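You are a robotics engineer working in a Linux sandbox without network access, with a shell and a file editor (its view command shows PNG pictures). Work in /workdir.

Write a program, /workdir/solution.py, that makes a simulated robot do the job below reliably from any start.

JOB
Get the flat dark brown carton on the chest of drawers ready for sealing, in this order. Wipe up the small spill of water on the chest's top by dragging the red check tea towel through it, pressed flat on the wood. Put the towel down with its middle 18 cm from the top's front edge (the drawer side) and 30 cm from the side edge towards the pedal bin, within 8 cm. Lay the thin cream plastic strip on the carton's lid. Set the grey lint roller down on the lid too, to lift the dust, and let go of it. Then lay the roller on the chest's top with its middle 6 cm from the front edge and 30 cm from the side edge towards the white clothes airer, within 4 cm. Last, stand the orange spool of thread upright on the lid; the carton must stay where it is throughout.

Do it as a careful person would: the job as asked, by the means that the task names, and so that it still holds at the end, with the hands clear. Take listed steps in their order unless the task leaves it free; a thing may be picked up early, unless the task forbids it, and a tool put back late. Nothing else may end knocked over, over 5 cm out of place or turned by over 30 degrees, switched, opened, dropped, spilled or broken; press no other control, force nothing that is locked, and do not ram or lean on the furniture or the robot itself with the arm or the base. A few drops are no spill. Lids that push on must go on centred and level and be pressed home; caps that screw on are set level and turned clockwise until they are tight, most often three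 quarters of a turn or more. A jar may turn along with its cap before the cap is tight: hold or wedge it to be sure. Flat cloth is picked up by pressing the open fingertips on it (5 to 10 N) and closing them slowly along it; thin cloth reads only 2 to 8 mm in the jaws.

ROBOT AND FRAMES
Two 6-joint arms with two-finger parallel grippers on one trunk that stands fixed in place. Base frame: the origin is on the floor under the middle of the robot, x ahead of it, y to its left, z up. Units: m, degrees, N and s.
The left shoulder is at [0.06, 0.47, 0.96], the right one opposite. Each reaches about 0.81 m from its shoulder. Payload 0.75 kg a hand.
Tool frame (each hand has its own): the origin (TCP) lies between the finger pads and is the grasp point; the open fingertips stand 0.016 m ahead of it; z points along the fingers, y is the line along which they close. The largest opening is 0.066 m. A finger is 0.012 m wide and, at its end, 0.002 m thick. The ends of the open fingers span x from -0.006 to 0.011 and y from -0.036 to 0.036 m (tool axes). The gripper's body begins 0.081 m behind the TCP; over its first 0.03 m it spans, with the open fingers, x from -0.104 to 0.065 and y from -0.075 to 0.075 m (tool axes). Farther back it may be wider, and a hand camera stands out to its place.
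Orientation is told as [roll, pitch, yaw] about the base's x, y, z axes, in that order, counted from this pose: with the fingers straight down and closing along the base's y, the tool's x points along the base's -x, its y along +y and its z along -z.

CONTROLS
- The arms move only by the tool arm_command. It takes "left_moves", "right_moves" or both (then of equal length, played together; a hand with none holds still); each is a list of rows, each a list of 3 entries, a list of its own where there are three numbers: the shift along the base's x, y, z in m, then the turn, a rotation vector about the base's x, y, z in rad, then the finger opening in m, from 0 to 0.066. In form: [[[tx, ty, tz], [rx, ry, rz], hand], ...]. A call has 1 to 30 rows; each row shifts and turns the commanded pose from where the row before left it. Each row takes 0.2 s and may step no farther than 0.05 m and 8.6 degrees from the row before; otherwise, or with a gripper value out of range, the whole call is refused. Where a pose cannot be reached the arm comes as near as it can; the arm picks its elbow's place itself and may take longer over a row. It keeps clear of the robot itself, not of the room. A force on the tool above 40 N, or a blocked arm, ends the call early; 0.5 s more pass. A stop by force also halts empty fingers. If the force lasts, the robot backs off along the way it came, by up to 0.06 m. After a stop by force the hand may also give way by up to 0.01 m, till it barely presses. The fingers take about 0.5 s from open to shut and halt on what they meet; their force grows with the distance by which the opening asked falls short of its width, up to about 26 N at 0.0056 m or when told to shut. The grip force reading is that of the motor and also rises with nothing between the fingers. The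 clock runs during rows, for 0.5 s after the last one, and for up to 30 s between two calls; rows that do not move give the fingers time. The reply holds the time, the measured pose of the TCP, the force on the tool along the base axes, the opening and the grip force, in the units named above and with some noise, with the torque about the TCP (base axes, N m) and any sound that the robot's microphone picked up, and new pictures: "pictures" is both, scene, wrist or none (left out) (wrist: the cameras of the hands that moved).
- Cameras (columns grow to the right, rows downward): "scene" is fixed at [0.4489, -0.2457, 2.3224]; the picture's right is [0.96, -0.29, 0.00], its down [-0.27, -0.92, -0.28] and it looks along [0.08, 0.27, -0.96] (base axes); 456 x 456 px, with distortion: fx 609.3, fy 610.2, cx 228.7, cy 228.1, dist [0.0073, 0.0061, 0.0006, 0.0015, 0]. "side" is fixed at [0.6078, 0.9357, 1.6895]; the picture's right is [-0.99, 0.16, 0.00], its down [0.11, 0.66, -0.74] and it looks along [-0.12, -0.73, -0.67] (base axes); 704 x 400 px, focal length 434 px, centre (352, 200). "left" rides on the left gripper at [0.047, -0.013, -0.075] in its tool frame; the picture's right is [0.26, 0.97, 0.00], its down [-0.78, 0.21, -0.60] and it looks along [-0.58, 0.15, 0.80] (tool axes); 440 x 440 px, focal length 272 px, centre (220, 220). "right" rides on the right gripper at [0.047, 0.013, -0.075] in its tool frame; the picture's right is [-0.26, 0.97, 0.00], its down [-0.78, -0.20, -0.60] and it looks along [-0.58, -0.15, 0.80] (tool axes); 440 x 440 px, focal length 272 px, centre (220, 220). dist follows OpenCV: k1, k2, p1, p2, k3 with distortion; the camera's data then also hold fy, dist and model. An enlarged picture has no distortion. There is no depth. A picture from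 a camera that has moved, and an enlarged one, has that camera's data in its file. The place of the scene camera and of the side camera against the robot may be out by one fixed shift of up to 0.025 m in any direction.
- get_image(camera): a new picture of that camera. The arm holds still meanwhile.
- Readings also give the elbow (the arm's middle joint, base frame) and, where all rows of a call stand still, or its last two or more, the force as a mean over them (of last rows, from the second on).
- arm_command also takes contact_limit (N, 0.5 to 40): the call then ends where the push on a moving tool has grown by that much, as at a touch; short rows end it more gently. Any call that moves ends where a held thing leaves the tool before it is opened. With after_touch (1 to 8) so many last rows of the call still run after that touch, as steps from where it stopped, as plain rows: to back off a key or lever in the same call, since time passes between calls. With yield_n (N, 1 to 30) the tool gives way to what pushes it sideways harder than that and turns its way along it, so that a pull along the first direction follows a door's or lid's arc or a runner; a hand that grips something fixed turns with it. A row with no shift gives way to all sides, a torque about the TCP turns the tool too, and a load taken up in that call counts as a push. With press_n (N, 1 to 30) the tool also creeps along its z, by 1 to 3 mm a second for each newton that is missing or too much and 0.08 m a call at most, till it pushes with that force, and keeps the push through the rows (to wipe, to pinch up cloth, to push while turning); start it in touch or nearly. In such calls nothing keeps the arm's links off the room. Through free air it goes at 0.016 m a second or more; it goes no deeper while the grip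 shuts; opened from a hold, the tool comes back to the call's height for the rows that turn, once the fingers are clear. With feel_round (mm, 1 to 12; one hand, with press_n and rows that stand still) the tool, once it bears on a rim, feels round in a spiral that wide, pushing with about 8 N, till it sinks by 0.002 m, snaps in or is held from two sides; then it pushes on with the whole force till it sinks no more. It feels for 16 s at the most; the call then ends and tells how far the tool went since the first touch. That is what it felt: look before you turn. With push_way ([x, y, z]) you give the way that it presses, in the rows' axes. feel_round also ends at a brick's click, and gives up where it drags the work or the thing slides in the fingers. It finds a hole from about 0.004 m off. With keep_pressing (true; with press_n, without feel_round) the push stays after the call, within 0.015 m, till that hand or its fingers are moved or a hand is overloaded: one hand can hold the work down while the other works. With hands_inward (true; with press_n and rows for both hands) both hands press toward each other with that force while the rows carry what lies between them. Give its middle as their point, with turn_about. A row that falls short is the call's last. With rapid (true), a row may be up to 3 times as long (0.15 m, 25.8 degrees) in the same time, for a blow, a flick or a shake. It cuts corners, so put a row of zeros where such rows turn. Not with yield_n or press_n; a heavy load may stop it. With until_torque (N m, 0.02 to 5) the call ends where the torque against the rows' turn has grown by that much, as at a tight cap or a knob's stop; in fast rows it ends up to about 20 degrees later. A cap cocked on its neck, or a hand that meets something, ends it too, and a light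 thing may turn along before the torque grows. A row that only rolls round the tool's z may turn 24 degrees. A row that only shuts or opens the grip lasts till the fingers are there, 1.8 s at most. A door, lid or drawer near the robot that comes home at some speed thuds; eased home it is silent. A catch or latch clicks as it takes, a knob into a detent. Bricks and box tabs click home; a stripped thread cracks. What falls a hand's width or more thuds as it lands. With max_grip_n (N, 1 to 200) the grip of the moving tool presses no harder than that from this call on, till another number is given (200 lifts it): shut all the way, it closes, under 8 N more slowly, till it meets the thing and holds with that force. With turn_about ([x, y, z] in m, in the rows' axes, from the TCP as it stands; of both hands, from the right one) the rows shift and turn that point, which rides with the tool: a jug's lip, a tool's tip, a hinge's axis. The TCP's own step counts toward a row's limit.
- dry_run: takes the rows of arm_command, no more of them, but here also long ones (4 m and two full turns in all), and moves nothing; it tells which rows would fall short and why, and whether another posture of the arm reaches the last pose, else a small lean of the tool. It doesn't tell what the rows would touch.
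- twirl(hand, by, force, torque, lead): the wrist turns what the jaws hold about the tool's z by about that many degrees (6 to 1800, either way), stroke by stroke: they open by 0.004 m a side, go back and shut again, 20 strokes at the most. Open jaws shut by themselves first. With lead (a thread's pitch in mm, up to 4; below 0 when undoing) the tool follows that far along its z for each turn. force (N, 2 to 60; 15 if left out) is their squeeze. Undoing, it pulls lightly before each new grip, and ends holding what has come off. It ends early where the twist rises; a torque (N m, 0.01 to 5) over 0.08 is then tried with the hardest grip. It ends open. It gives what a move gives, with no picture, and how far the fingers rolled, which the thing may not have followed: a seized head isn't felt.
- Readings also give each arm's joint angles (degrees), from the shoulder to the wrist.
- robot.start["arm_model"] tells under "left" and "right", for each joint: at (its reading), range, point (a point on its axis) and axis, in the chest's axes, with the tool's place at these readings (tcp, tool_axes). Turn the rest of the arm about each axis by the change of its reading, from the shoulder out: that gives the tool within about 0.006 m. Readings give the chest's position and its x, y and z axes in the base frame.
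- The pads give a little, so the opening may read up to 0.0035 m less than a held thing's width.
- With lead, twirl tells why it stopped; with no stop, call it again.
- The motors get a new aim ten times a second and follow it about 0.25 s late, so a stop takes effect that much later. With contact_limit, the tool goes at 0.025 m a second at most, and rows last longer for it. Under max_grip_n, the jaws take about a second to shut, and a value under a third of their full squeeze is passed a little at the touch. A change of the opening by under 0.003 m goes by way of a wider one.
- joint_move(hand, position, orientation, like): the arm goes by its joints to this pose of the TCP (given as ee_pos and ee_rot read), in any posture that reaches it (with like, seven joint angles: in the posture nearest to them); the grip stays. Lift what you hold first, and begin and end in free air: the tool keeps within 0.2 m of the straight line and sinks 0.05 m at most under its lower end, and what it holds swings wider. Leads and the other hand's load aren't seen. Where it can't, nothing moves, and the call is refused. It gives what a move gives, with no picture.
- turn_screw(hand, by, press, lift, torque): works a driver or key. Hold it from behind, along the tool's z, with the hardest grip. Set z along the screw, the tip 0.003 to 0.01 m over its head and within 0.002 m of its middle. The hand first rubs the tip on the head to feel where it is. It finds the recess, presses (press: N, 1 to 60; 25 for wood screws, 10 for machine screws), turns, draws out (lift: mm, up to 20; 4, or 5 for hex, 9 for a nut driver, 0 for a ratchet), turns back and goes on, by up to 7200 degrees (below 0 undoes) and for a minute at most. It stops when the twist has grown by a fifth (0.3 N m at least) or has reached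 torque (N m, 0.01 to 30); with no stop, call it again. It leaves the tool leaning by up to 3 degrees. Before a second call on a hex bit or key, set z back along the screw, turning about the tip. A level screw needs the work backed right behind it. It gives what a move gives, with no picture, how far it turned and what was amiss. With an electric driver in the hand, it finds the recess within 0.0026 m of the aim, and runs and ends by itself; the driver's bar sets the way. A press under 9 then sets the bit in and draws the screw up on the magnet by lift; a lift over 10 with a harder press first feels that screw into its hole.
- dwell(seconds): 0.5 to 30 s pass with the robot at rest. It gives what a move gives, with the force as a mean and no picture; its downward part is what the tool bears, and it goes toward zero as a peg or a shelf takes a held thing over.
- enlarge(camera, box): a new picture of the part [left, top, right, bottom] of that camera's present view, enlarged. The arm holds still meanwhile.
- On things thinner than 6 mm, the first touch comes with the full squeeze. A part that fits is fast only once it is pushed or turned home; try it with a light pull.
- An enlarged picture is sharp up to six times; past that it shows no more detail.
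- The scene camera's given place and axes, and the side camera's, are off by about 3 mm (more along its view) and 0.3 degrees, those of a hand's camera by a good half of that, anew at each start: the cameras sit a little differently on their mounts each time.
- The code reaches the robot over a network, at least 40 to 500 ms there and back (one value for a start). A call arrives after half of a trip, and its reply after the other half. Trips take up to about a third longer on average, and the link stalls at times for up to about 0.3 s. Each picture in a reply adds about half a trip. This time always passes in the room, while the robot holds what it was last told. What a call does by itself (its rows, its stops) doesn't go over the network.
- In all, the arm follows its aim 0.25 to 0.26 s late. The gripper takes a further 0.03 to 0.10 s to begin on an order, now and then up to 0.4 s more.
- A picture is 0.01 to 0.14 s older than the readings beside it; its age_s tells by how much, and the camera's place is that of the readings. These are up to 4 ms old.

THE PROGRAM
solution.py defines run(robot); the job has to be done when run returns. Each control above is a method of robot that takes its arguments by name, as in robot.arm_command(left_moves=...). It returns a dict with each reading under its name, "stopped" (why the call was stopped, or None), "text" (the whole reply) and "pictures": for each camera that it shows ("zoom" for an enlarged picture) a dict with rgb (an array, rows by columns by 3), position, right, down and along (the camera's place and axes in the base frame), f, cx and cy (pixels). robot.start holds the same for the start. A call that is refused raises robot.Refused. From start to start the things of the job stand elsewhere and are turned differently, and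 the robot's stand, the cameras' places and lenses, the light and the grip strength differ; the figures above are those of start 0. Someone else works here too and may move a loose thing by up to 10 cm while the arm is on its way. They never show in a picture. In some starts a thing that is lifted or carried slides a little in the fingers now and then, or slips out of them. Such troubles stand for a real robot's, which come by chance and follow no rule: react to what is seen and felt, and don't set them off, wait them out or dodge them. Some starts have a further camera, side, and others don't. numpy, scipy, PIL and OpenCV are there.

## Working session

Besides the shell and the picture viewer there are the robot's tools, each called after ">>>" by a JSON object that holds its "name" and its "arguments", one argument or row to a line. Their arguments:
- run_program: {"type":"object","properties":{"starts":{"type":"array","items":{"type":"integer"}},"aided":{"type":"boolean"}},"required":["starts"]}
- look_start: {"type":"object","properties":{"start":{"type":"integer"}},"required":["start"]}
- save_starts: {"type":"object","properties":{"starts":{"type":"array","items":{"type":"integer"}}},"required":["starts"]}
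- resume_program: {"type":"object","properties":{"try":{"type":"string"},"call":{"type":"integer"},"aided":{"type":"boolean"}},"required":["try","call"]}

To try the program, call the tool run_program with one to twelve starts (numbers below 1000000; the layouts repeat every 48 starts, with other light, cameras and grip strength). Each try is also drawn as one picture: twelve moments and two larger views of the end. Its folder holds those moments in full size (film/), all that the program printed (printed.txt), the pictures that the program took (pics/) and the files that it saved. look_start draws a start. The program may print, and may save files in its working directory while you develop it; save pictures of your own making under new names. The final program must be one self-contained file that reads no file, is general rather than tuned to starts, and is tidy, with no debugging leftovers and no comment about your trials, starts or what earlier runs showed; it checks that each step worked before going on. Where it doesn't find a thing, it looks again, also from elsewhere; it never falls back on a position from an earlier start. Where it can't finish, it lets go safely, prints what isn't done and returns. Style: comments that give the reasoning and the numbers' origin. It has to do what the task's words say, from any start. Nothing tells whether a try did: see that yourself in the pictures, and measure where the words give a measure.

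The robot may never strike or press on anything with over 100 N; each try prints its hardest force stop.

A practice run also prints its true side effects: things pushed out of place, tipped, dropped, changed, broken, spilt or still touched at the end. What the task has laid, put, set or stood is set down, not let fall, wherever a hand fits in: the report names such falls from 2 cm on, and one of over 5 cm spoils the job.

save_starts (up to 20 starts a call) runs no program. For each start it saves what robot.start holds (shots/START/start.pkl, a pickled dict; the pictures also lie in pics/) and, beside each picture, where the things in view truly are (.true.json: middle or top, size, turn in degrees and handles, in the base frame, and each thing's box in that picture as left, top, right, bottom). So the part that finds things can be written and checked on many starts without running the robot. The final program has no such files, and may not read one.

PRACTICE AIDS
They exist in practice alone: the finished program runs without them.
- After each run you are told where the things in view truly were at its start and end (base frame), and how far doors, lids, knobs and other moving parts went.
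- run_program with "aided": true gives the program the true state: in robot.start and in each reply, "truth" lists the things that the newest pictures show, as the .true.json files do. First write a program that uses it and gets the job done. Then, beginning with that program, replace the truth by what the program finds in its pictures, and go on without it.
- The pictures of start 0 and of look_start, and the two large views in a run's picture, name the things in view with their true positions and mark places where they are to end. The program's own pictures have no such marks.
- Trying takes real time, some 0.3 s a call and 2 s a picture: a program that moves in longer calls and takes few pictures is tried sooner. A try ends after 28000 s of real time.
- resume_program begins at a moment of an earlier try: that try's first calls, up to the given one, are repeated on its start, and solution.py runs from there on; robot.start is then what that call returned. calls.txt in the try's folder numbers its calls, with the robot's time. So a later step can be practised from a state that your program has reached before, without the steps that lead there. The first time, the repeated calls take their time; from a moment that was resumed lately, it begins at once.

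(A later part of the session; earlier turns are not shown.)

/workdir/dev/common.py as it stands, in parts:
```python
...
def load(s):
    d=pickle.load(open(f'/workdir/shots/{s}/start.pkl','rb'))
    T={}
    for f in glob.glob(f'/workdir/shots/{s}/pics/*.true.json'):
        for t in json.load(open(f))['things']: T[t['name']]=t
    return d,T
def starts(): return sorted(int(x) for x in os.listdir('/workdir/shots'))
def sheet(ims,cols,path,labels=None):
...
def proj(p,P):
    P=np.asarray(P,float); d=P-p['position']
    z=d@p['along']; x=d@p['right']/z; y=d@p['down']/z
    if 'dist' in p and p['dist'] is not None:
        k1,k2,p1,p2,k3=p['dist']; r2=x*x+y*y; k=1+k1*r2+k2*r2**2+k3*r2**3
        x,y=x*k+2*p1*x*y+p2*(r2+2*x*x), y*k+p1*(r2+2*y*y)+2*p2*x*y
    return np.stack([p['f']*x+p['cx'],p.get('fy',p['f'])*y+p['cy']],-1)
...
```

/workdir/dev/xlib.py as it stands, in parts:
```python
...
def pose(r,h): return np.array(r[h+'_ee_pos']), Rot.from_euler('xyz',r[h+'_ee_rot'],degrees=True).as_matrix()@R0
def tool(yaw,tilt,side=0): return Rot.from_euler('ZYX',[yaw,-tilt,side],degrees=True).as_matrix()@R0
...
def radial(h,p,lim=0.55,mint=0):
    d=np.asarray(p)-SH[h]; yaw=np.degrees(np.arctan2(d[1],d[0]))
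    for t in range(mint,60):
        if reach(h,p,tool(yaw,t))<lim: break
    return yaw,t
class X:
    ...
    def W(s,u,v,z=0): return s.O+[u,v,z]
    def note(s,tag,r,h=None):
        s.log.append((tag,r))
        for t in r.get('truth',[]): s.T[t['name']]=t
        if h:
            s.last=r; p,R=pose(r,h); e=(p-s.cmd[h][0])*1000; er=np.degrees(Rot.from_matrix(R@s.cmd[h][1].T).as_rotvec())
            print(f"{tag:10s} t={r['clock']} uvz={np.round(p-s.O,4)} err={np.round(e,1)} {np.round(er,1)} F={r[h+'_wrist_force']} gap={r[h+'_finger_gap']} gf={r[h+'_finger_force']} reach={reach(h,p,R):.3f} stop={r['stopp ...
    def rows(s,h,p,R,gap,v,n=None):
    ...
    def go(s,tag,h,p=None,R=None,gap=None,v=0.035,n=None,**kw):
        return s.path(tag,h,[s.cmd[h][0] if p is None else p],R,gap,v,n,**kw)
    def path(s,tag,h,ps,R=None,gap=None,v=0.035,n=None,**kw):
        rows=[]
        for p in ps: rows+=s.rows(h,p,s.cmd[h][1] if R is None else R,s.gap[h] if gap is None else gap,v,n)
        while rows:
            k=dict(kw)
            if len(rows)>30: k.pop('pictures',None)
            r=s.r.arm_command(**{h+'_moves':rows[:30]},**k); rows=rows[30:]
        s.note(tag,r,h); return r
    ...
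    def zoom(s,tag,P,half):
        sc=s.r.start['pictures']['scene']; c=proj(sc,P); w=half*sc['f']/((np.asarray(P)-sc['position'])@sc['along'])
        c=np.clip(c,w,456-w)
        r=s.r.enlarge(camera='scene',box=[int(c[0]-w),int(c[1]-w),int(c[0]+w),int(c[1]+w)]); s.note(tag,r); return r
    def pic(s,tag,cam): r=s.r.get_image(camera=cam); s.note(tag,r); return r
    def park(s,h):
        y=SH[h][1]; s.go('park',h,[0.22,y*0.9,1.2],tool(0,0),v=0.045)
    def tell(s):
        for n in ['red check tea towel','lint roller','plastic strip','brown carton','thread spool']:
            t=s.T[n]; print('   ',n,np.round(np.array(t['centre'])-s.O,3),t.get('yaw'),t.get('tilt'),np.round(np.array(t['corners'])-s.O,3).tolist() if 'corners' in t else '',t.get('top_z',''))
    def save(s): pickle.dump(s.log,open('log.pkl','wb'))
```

View /workdir/v/a.png

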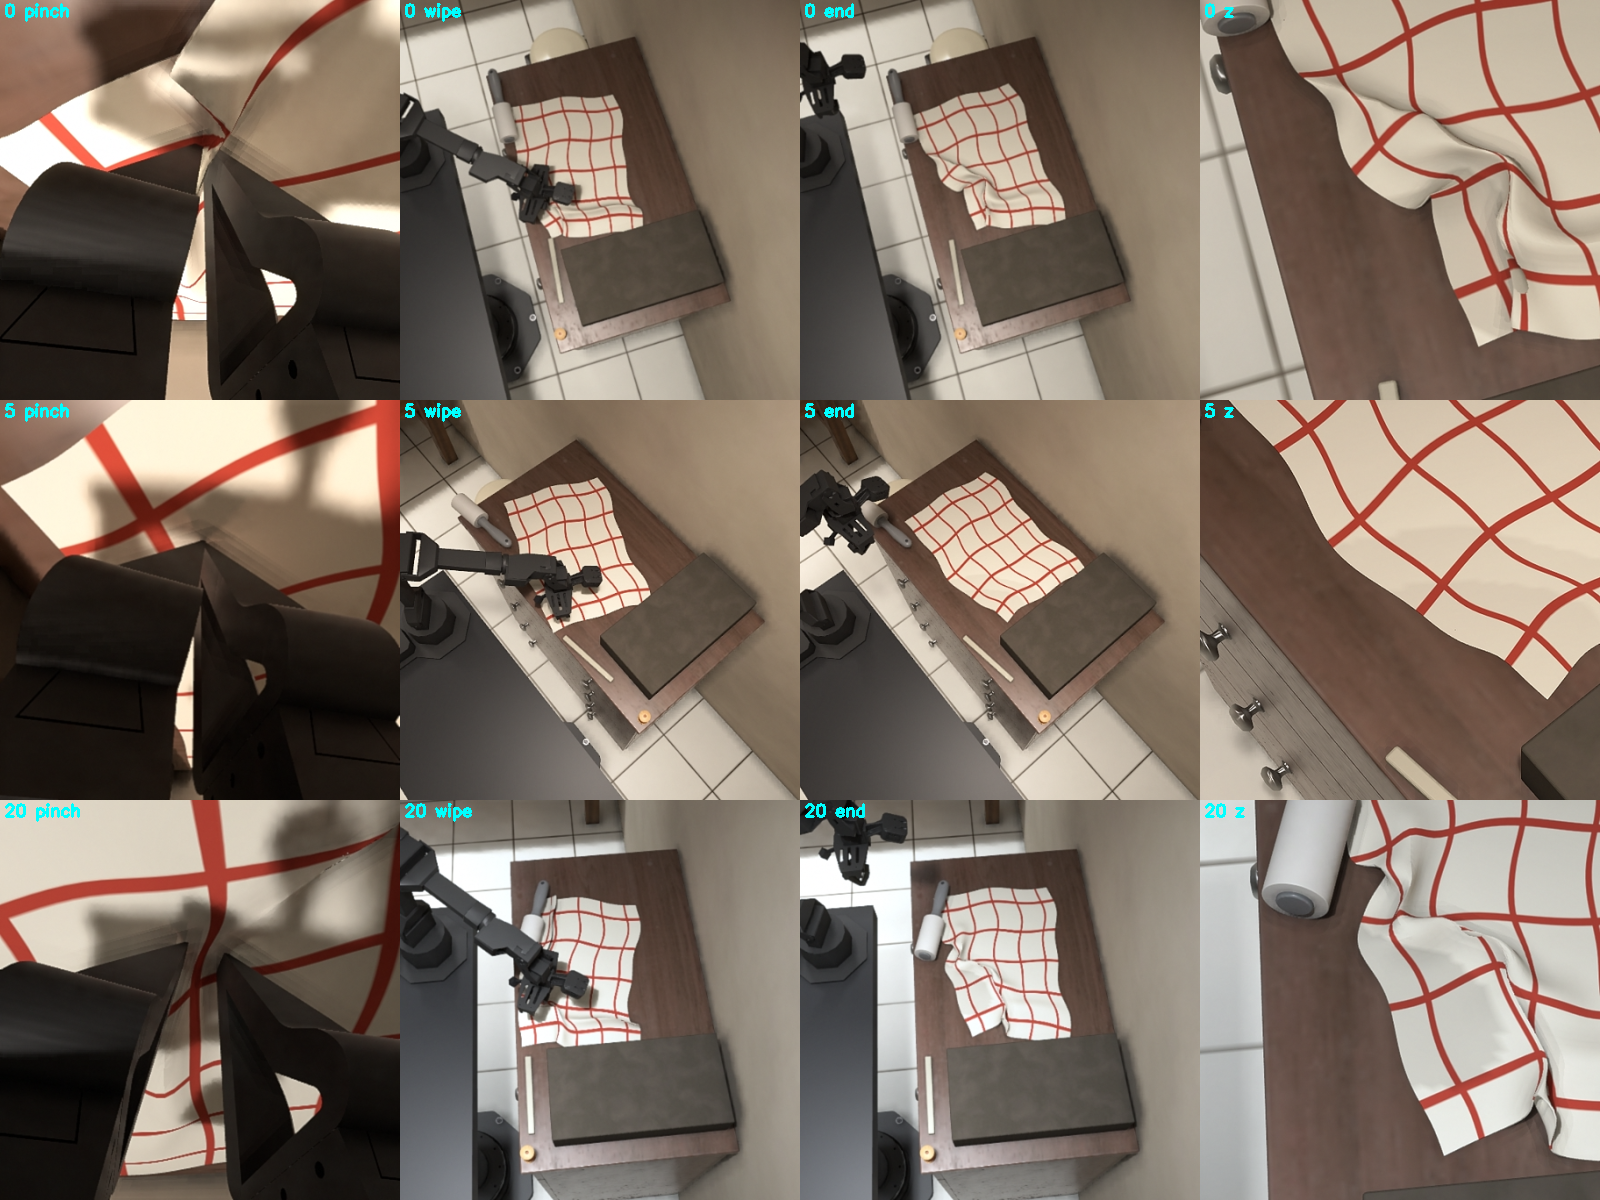

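```bash
cd /workdir; sed -i 's/            print(f"{tag:10s}/            s.say(f"{tag:10s}/; s/t=s.T\[n\]; print(/t=s.T[n]; s.say(/' dev/xlib.py
cat >> dev/xlib.py <<'E'
    def say(s,*a):
        with open('log.txt','a') as f: print(*a,file=f)
E
cat > solution.py <<'E'
import sys; sys.path.insert(0,'/workdir/dev')
from xlib import *
def run(robot):
    x=X(robot)
    x.park('right'); x.park('left')
    x.pic('scene','scene'); x.zoom('towel',x.W(0.25,0.1,0),0.28)
    rng=np.random.default_rng(1)
    for h in ['left','right']:
        k=0
        for i in range(200):
            P=x.W(rng.uniform(0.0,0.2),rng.uniform(-0.1,0.25),rng.uniform(0.11,0.17))
            yaw,t=radial(h,P,0.55)
            if t>40: continue
            R=tool(yaw,t)@Rot.from_euler('z',rng.uniform(-40,40),degrees=True).as_matrix()
            if k==0: x.go('via',h,[x.cmd[h][0][0],x.cmd[h][0][1],1.16])
            x.go('pose',h,P,R,0.066,pictures='wrist'); k+=1
            if k in(3,6,9):
                x.go('pose',h,P+[0,0,-0.03],R,0.066,v=0.01,pictures='wrist')
            if k==10: break
        if h=='left' and abs(x.O[1]-0.1)<0.01:
            P=x.W(0.3,0.12,0.2)
            x.go('flat',h,P,tool(-20,88)); x.zoom('shapeA',P-[0.06,-0.02,0],0.14)
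            x.go('flat',h,P,tool(-20,88)@Rot.from_euler('z',90,degrees=True).as_matrix()); x.zoom('shapeB',P-[0.06,-0.02,0],0.14)
            x.go('flat',h,P-[0.1,0,0],tool(-20,20))
        x.park(h)
    x.save()
E
```

```text
(no output)
```

>>> {"name": "run_program", "arguments": {
  "starts": [1,29,3,7],
  "aided": true
}}

```text
start 1: the program ran to its end; ended at 70 s after 38 calls; force stops 0; side effects: none; picture: runs/005_start1/film.png
truly, at the start (base frame, m): red check tea towel middle [0.632, 0.202, 0.951]; chest of drawers top top [0.573, 0.1, 0.95], turned -90.0 degrees; plastic strip middle [0.375, -0.163, 0.956], turned 79.0 degrees; brown carton middle [0.6, -0.16, 0.987], turned 180.0 degrees; lint roller middle [0.428, 0.349, 0.976], turned -91.0 degrees; thread spool middle [0.436, -0.285, 0.971], turned 14.0 degrees; top chest drawer middle [0.506, 0.1, 0.81], slid to 0.0 (shut 0.0, open 0.343)
truly, at the end (base frame, m): red check tea towel middle [0.632, 0.202, 0.951]; chest of drawers top top [0.573, 0.1, 0.95], turned -90.0 degrees; plastic strip middle [0.375, -0.163, 0.956], turned 79.0 degrees; brown carton middle [0.596, -0.169, 0.987], turned -176.0 degrees; lint roller middle [0.428, 0.349, 0.976], turned -91.0 degrees; thread spool middle [0.436, -0.291, 0.971], turned 14.0 degrees
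truly, parts that move: top chest drawer slides from 0 (shut) to 343 (open) mm: 0 at the start, 0 to 0 on the way, 0 at the end

start 29: the program ran to its end; ended at 57 s after 34 calls; force stops 0; side effects: none; picture: runs/005_start29/film.png
truly, at the start (base frame, m): red check tea towel middle [0.582, 0.152, 0.951]; chest of drawers top top [0.523, 0.05, 0.95], turned -90.0 degrees; plastic strip middle [0.325, -0.19, 0.956], turned 90.0 degrees; brown carton middle [0.548, -0.238, 0.987], turned -169.0 degrees; lint roller middle [0.343, 0.362, 0.976], turned 106.0 degrees; thread spool middle [0.316, -0.329, 0.971], turned 61.0 degrees
truly, at the end (base frame, m): red check tea towel middle [0.582, 0.152, 0.951]; chest of drawers top top [0.523, 0.05, 0.95], turned -90.0 degrees; plastic strip middle [0.325, -0.19, 0.956], turned 90.0 degrees; brown carton middle [0.548, -0.238, 0.987], turned -169.0 degrees; lint roller middle [0.343, 0.362, 0.976], turned 106.0 degrees; thread spool middle [0.316, -0.329, 0.971], turned 61.0 degrees
truly, parts that move: top chest drawer slides from 0 (shut) to 343 (open) mm: 0 at the start, 0 to 0 on the way, 0 at the end; second chest drawer slides from 0 (shut) to 343 (open) mm: 0 at the start, 0 to 0 on the way, 0 at the end

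start 3: the program ran to its end; ended at 64 s after 34 calls; force stops 0; side effects: none; picture: runs/005_start3/film.png
truly, at the start (base frame, m): red check tea towel middle [0.582, -0.148, 0.951]; chest of drawers top top [0.523, -0.25, 0.95], turned -90.0 degrees; plastic strip middle [0.325, -0.49, 0.956], turned 90.0 degrees; brown carton middle [0.55, -0.51, 0.987], turned -180.0 degrees; lint roller middle [0.352, 0.024, 0.976], turned -81.0 degrees; thread spool middle [0.327, -0.633, 0.971], turned 23.0 degrees; top chest drawer middle [0.456, -0.25, 0.81], slid to 0.0 (shut 0.0, open 0.343)
truly, at the end (base frame, m): red check tea towel middle [0.582, -0.148, 0.951]; chest of drawers top top [0.523, -0.25, 0.95], turned -90.0 degrees; plastic strip middle [0.325, -0.49, 0.956], turned 90.0 degrees; brown carton middle [0.55, -0.51, 0.987], turned -180.0 degrees; lint roller middle [0.352, 0.024, 0.976], turned -81.0 degrees; thread spool middle [0.327, -0.633, 0.971], turned 23.0 degrees
truly, parts that move: top chest drawer slides from 0 (shut) to 343 (open) mm: 0 at the start, 0 to 0 on the way, 0 at the end; second chest drawer slides from 0 (shut) to 343 (open) mm: 0 at the start, 0 to 0 on the way, 0 at the end

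start 7: the program ran to its end; ended at 63 s after 34 calls; force stops 0; side effects: none; picture: runs/005_start7/film.png
truly, at the start (base frame, m): red check tea towel middle [0.682, 0.152, 0.951]; chest of drawers top top [0.623, 0.05, 0.95], turned -90.0 degrees; plastic strip middle [0.411, -0.15, 0.956], turned -85.0 degrees; brown carton middle [0.65, -0.21, 0.987], turned 180.0 degrees; lint roller middle [0.434, 0.271, 0.976], turned 100.0 degrees; thread spool middle [0.431, -0.269, 0.971], turned -102.0 degrees; top chest drawer middle [0.556, 0.05, 0.81], slid to 0.0 (shut 0.0, open 0.343)
truly, at the end (base frame, m): red check tea towel middle [0.682, 0.152, 0.951]; chest of drawers top top [0.623, 0.05, 0.95], turned -90.0 degrees; plastic strip middle [0.411, -0.15, 0.956], turned -85.0 degrees; brown carton middle [0.65, -0.21, 0.987], turned 180.0 degrees; lint roller middle [0.434, 0.271, 0.976], turned 100.0 degrees; thread spool middle [0.431, -0.269, 0.971], turned -102.0 degrees
truly, parts that move: top chest drawer slides from 0 (shut) to 343 (open) mm: 0 at the start, 0 to 0 on the way, 0 at the end; second chest drawer slides from 0 (shut) to 343 (open) mm: 0 at the start, 0 to 0 on the way, 0 at the end
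```

```bash
cd /workdir; tail -16 runs/005_start1/log.txt | cut -c1-150; cd dev; python3 -c "
from common import *
log=pickle.load(open('../runs/005_start1/log.pkl','rb'))
ims=[]
for t,r in log:
    for q in r.get('truth',[]):
        if q['name']=='brown carton' and t=='pose': print(r['clock'],q['centre'][:2],end='; ')
    if t.startswith('shape'):
        p=r['pictures']['zoom']; last=prev
        import xlib
        P,R=xlib.pose(last,'left')
        # rectify into the tool's plane, grid every cm
        a=1 if t=='shapeA' else 0
        res=0.0004; zs=np.arange(-0.2,0.05,res); ys=np.arange(-0.13,0.13,res)
        Y,Z=np.meshgrid(ys,zs,indexing='ij')
        W=P+Y[...,None]*R[:,a]+Z[...,None]*R[:,2]
        uv=proj(p,W).astype(np.float32)
        im=cv2.remap(p['rgb'],uv[...,0],uv[...,1],cv2.INTER_CUBIC)
        im=(255*(im/255.)**0.6).astype(np.uint8)
        for k in np.arange(-0.2,0.05,0.02): im[:,int(round((k+0.2)/res))]=(0,120,255) if abs(k)>1e-6 else (0,255,0)
        for k in np.arange(-0.12,0.13,0.02): im[int(round((k+0.13)/res))]=(0,120,255) if abs(k)>1e-6 else (0,255,0)
        ims.append(im)
    if 'left_ee_pos' in r: prev=r
sheet(ims,2,'../v/a.png')
"
```

```text
flat       t=40.1 uvz=[0.1892 0.101  0.1957] err=[-10.8 -19.   -4.3] [ 13.   -6.8 -15. ] F=[-5.3, 2.8, -0.3] gap=0.066 gf=0.2 reach=0.606 stop=None re
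park       t=43.0 uvz=[-0.14    0.3044  0.2501] err=[ -6.  -18.6   0.1] [  8.9  -2.5 -18.6] F=[6.8, -3.0, 7.6] gap=0.066 gf=0.1 reach=0.469 stop=None 
via        t=44.3 uvz=[-0.1316 -0.5242  0.216 ] err=[ 2.4 -1.2  6. ] [ 0.6  0.6 -0.1] F=[9.0, 3.5, 13.4] gap=0.066 gf=0.2 reach=0.440 stop=None real=1
pose       t=47.8 uvz=[ 0.0024 -0.0766  0.1209] err=[-1.6 -5.3 -2.1] [-0.5  1.4  0.3] F=[-10.9, -18.9, -8.4] gap=0.066 gf=0.0 reach=0.548 stop=None re
pose       t=49.5 uvz=[ 0.0202 -0.0626  0.1355] err=[-3.1 -2.2 -2.5] [-1.   1.5  0.7] F=[-9.5, -12.5, -3.8] gap=0.066 gf=0.0 reach=0.551 stop=None rea
pose       t=51.7 uvz=[ 0.0083 -0.0742  0.1476] err=[  3.5   2.9 -20.3] [-1.3  1.5  0.7] F=[7.7, 11.9, 0.1] gap=0.066 gf=0.1 reach=0.548 stop=None rea
pose       t=53.3 uvz=[ 0.0075 -0.075   0.1179] err=[  2.7   2.1 -20. ] [-1.6  1.7  0.6] F=[14.9, 22.4, 7.0] gap=0.066 gf=0.0 reach=0.532 stop=None re
pose       t=54.4 uvz=[ 0.0113 -0.0742  0.1248] err=[-2.4 -2.2 -1.5] [0.4 0.9 0.6] F=[-12.5, -18.7, -8.5] gap=0.066 gf=0.0 reach=0.545 stop=None real=
pose       t=56.2 uvz=[ 0.0077 -0.0717  0.1221] err=[-0.  -3.8 -0.5] [0.2 0.2 0.7] F=[-12.0, -20.9, -9.1] gap=0.066 gf=0.1 reach=0.546 stop=None real=
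pose       t=58.1 uvz=[ 0.0034 -0.0473  0.1253] err=[-0.6 -5.  -3.4] [-0.3  1.1  0.4] F=[-11.8, -19.5, -8.3] gap=0.066 gf=0.1 reach=0.547 stop=None re
pose       t=59.7 uvz=[ 0.0046 -0.0449  0.0988] err=[ 0.6 -2.6  0.1] [0.2 0.8 0.5] F=[4.8, 6.8, 7.2] gap=0.066 gf=0.1 reach=0.534 stop=None real=136
pose       t=61.6 uvz=[ 0.012  -0.0762  0.1108] err=[-2.2 -2.3 -3.3] [-0.4  1.6  0.8] F=[-12.1, -19.6, -9.3] gap=0.066 gf=0.0 reach=0.547 stop=None re
pose       t=64.0 uvz=[ 0.0104 -0.0629  0.1184] err=[  2.9   1.2 -23. ] [-1.8  1.5  0.6] F=[9.2, 13.0, 0.0] gap=0.066 gf=0.2 reach=0.547 stop=None rea
pose       t=65.5 uvz=[ 0.0832 -0.1014  0.1199] err=[-3.3 -2.7 -2.8] [-0.2  0.8  0.8] F=[-15.2, -17.5, -7.8] gap=0.066 gf=0.0 reach=0.547 stop=None re
pose       t=67.1 uvz=[ 0.0853 -0.0998  0.0926] err=[-1.2 -1.1 -0.1] [0.4 0.4 0.8] F=[4.5, 6.4, 7.5] gap=0.066 gf=0.2 reach=0.534 stop=None real=149
park       t=70.3 uvz=[-0.1295 -0.5221  0.2496] err=[ 4.5  0.9 -0.4] [1.  1.  0.6] F=[1.4, 0.0, -9.9] gap=0.066 gf=0.1 reach=0.473 stop=None real=154
8.4 [0.6, -0.16]; 10.4 [0.6, -0.16]; 11.6 [0.6, -0.16]; 13.2 [0.6, -0.16]; 14.6 [0.6, -0.16]; 16.8 [0.6, -0.16]; 18.6 [0.6, -0.16]; 20.2 [0.6, -0.16]; 23.0 [0.6, -0.16]; 24.9 [0.6, -0.16]; 27.1 [0.6, -0.16]; 28.7 [0.6, -0.16]; 30.5 [0.6, -0.16]; 47.8 [0.6, -0.16]; 49.5 [0.6, -0.16]; 51.7 [0.6, -0.16]; 53.3 [0.6, -0.16]; 54.4 [0.6, -0.16]; 56.2 [0.6, -0.16]; 58.1 [0.6, -0.16]; 59.7 [0.6, -0.16]; 61.6 [0.6, -0.16]; 64.0 [0.6, -0.16]; 65.5 [0.6, -0.16]; 67.1 [0.6, -0.16]; 
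```

View /workdir/v/a.png

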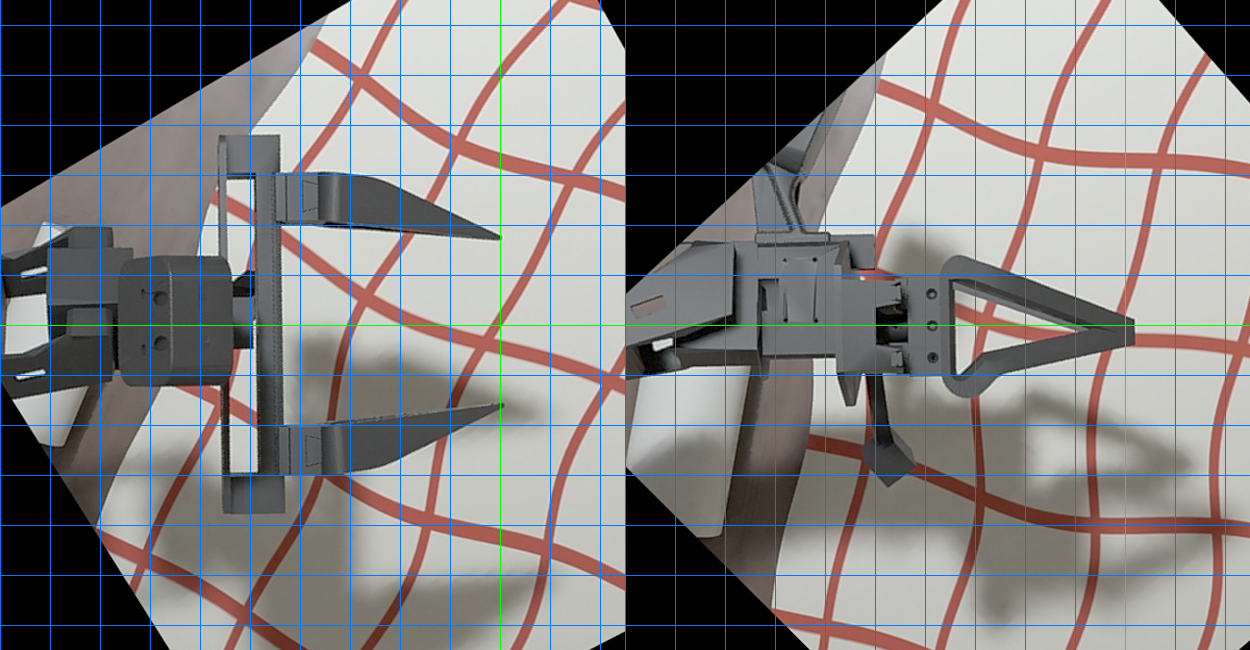

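```bash
cd /workdir/dev; python3 -c "
from common import *
ims=[];L=[]
for s in [0,3,5,12,18,27]:
    d,T=load(s)
    for cam in ['scene','right' if s!=5 else 'left']:
        im=cv2.GaussianBlur(d['pictures'][cam]['rgb'].astype(np.float32),(0,0),0.8)
        l=np.log(im+8); m=l[...,0]+l[...,2]-2*l[...,1]
        ims+=[cv2.resize(d['pictures'][cam]['rgb'],(300,300),interpolation=cv2.INTER_AREA),cv2.resize(np.clip(128+m*500,0,255),(300,300),interpolation=cv2.INTER_AREA)]; L+=[s,s]
sheet(ims,6,'../v/a.png',L)
"
```

```text
(no output)
```

View /workdir/v/a.png

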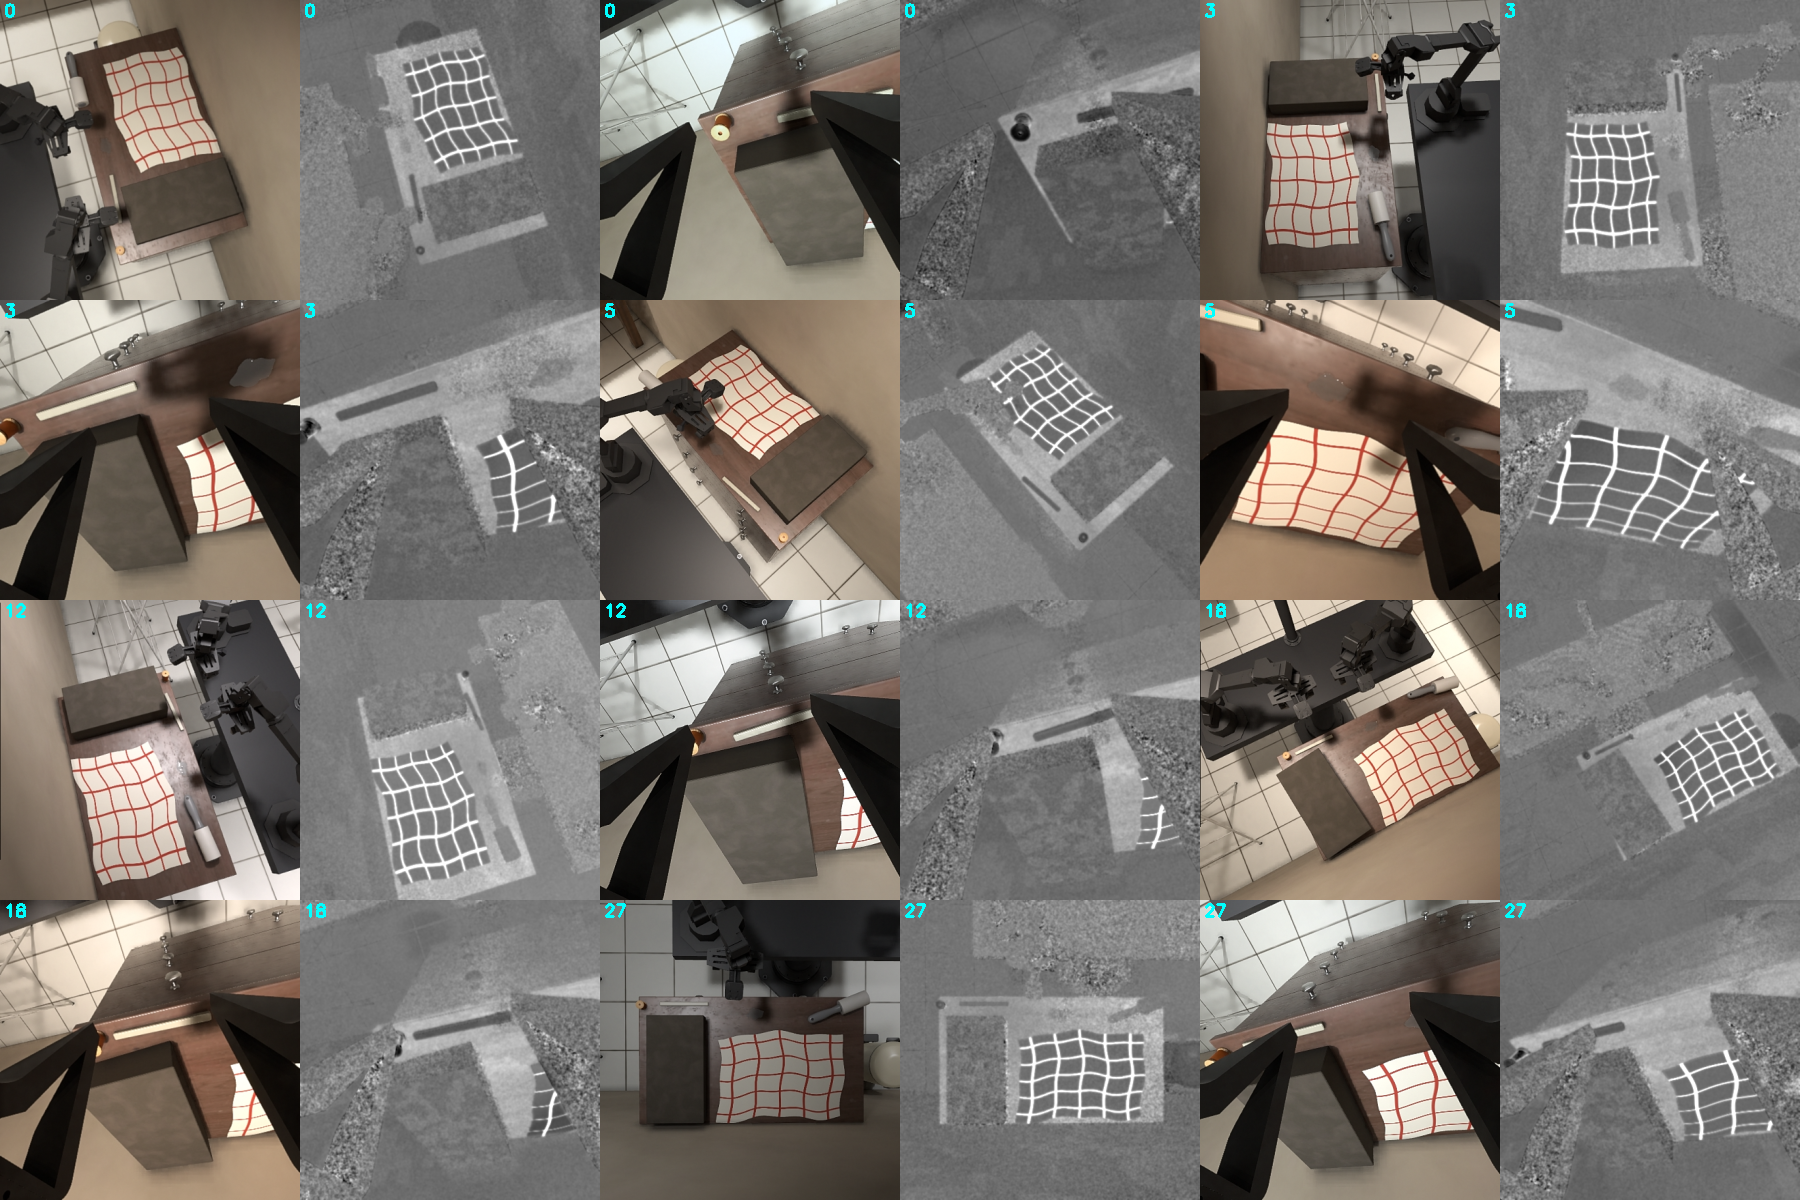

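```bash
cd /workdir/dev; cat > stats.py <<'E'
from common import *
from scipy import ndimage as ni, optimize as op
def chans(rgb,s=0.7):
    l=np.log(cv2.GaussianBlur(rgb.astype(np.float32),(0,0),s)+6); return l
def samp(im,uv): return ni.map_coordinates(im,[uv[...,1]-0.5,uv[...,0]-0.5],order=1,mode='nearest')
def shift_of(p,T):
    l=chans(p['rgb']); m=l[...,0]+l[...,2]-2*l[...,1]; m=np.clip(m,np.median(m)-0.1,np.median(m)+0.25)
    c=np.array(T['chest of drawers top']['top']); E=[];N=[]
    for t in np.linspace(-1,1,60):
        E+=[c+[-0.219,t*0.39,0],c+[t*0.21,0.394,0],c+[t*0.21,-0.394,0],c+[0.219,t*0.39,0]]; N+=[[-1,0,0],[0,1,0],[0,-1,0],[1,0,0]]
    E=np.array(E);N=np.array(N,float)
    def sc(d,w): return -np.mean(samp(m,proj(p,E-N*w-d))-samp(m,proj(p,E+N*w-d)))
    g=np.arange(-0.032,0.033,0.008)
    best=min(((sc(np.array([a,b,z]),0.007),a,b,z) for a in g for b in g for z in g[::2]))
    d=np.array(best[1:])
    for w in (0.004,0.002): d=op.minimize(sc,d,args=(w,),method='Nelder-Mead',options=dict(initial_simplex=np.vstack([d,d+np.eye(3)*0.004]),xatol=1e-4)).x
    return d
if __name__=='__main__':
  S={};out={}
  for s in starts():
    d,T=load(s); p=dict(d['pictures']['scene']); sh=shift_of(p,T); p['position']=p['position']+sh; out[s]=sh
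    l=chans(p['rgb']); O=np.array(T['chest of drawers top']['top'])-[0.219,0,0]
    def ax(t): a=np.radians(t['yaw']); return np.array([np.cos(a),np.sin(a),0])
    rng=np.random.default_rng(0); U=lambda a,b: rng.uniform(a,b,200)
    box=lambda u0,u1,v0,v1,z: O+np.c_[U(u0,u1),U(v0,v1),np.full(200,z)]
    r=T['lint roller']; rc=np.array(r['centre']); hd=np.array(r['handles'][0])-rc; hd/=np.linalg.norm(hd)
    st=T['plastic strip']; ca=T['brown carton']; sp=np.array(T['thread spool']['centre']); an=U(0,6.28)
    P={'towel':box(0.17,0.4,-0.1,0.3,0.003),'woodL':box(0.15,0.4,0.345,0.385,0),'woodM':box(0.01,0.11,-0.1,-0.04,0),'spill':box(0.052,0.068,-0.005,0.02,0),
       'wall':box(0.46,0.5,-0.3,0.3,0),'front':box(-0.03,-0.01,-0.3,0.3,0),'right':box(0.05,0.3,-0.47,-0.44,0),
       'lid':np.array(ca['centre'])+[0,0,0.0375]+np.c_[U(-.14,.14),U(-.05,.05),U(0,0)],
       'strip':np.array(st['centre'])+[0,0,0.006]+U(-.07,.07)[:,None]*ax(st),
       'head':rc+[0,0,0.025]-U(0.02,0.09)[:,None]*hd,'handle':rc+[0,0,0.01]+U(0.02,0.08)[:,None]*hd,
       'spool':sp+[0,0,0.0215]+0.009*np.c_[np.cos(an),np.sin(an),0*an]}
    V={k:np.median(np.stack([samp(l[...,c],proj(p,q)) for c in range(3)],-1),0) for k,q in P.items()}
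    S.setdefault('white',[]).append([V['towel'][1],V['towel'][0]-V['towel'][1],V['towel'][1]-V['towel'][2],V['towel'][0]+V['towel'][2]-2*V['towel'][1]])
    for k,v in V.items():
        v=v-V['towel']; S.setdefault(k,[]).append([v[1],v[0]-v[1],v[1]-v[2],v[0]+v[2]-2*v[1]])
  np.set_printoptions(precision=2,suppress=True,linewidth=200)
  for k,v in S.items():
    q=np.percentile(np.array(v),[3,50,97],axis=0); print(f'{k:7s} lum',q[:,0],' R-G',q[:,1],' G-B',q[:,2],' m',q[:,3])
  print(np.array(list(out.values()))[:10]*1000, np.linalg.norm(list(out.values()),axis=1).max())
  pickle.dump(out,open('shifts.pkl','wb'))
E
python3 stats.py
```

```text
white   lum [4.98 5.19 5.36]  R-G [0.03 0.07 0.12]  G-B [0.05 0.09 0.13]  m [-0.06 -0.02  0.02]
towel   lum [0. 0. 0.]  R-G [0. 0. 0.]  G-B [0. 0. 0.]  m [0. 0. 0.]
woodL   lum [-1.26 -1.22 -1.07]  R-G [0.14 0.18 0.2 ]  G-B [0.05 0.09 0.11]  m [0.08 0.09 0.1 ]
woodM   lum [-0.77 -0.52 -0.04]  R-G [-0.02  0.08  0.17]  G-B [-0.06 -0.01  0.06]  m [0.04 0.09 0.12]
spill   lum [-0.97 -0.74 -0.14]  R-G [-0.06  0.03  0.07]  G-B [-0.07 -0.02  0.01]  m [0.01 0.04 0.06]
wall    lum [-0.46 -0.42 -0.36]  R-G [0.03 0.04 0.06]  G-B [0.05 0.06 0.07]  m [-0.04 -0.01 -0.  ]
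front   lum [-0.64 -0.08  0.1 ]  R-G [-0.06 -0.05 -0.03]  G-B [-0.05 -0.04 -0.  ]  m [-0.03 -0.01  0.  ]
right   lum [-0.41 -0.01  0.1 ]  R-G [-0.07 -0.05 -0.02]  G-B [-0.04 -0.04 -0.01]  m [-0.05 -0.01 -0.  ]
lid     lum [-0.91 -0.86 -0.81]  R-G [0.   0.02 0.03]  G-B [0.03 0.04 0.04]  m [-0.03 -0.02 -0.  ]
strip   lum [-0.39  0.15  0.27]  R-G [-0.05 -0.04 -0.01]  G-B [-0.03 -0.01  0.01]  m [-0.04 -0.02 -0.01]
head    lum [-0.7  -0.    0.12]  R-G [-0.06 -0.04  0.01]  G-B [-0.05 -0.04  0.02]  m [-0.02  0.    0.02]
handle  lum [-1.4  -0.52 -0.43]  R-G [-0.07 -0.05 -0.04]  G-B [-0.08 -0.08 -0.07]  m [-0.    0.02  0.04]
spool   lum [-0.28 -0.01  0.07]  R-G [-0.04  0.1   0.16]  G-B [0.01 0.16 0.21]  m [-0.14 -0.06  0.05]
[[ -4.36  19.34 -14.62]
 [  7.99 -12.85  -6.27]
 [ 13.5    1.8   -4.14]
 [ -1.35   9.93 -19.63]
 [ 10.98  -0.44 -12.01]
 [ -6.57   4.12  -6.91]
 [-18.56  -3.85  -9.52]
 [-18.85   5.91 -16.3 ]
 [-18.38 -11.66 -24.51]
 [ -6.79  -9.54  -9.74]] 0.03759382088105866
```

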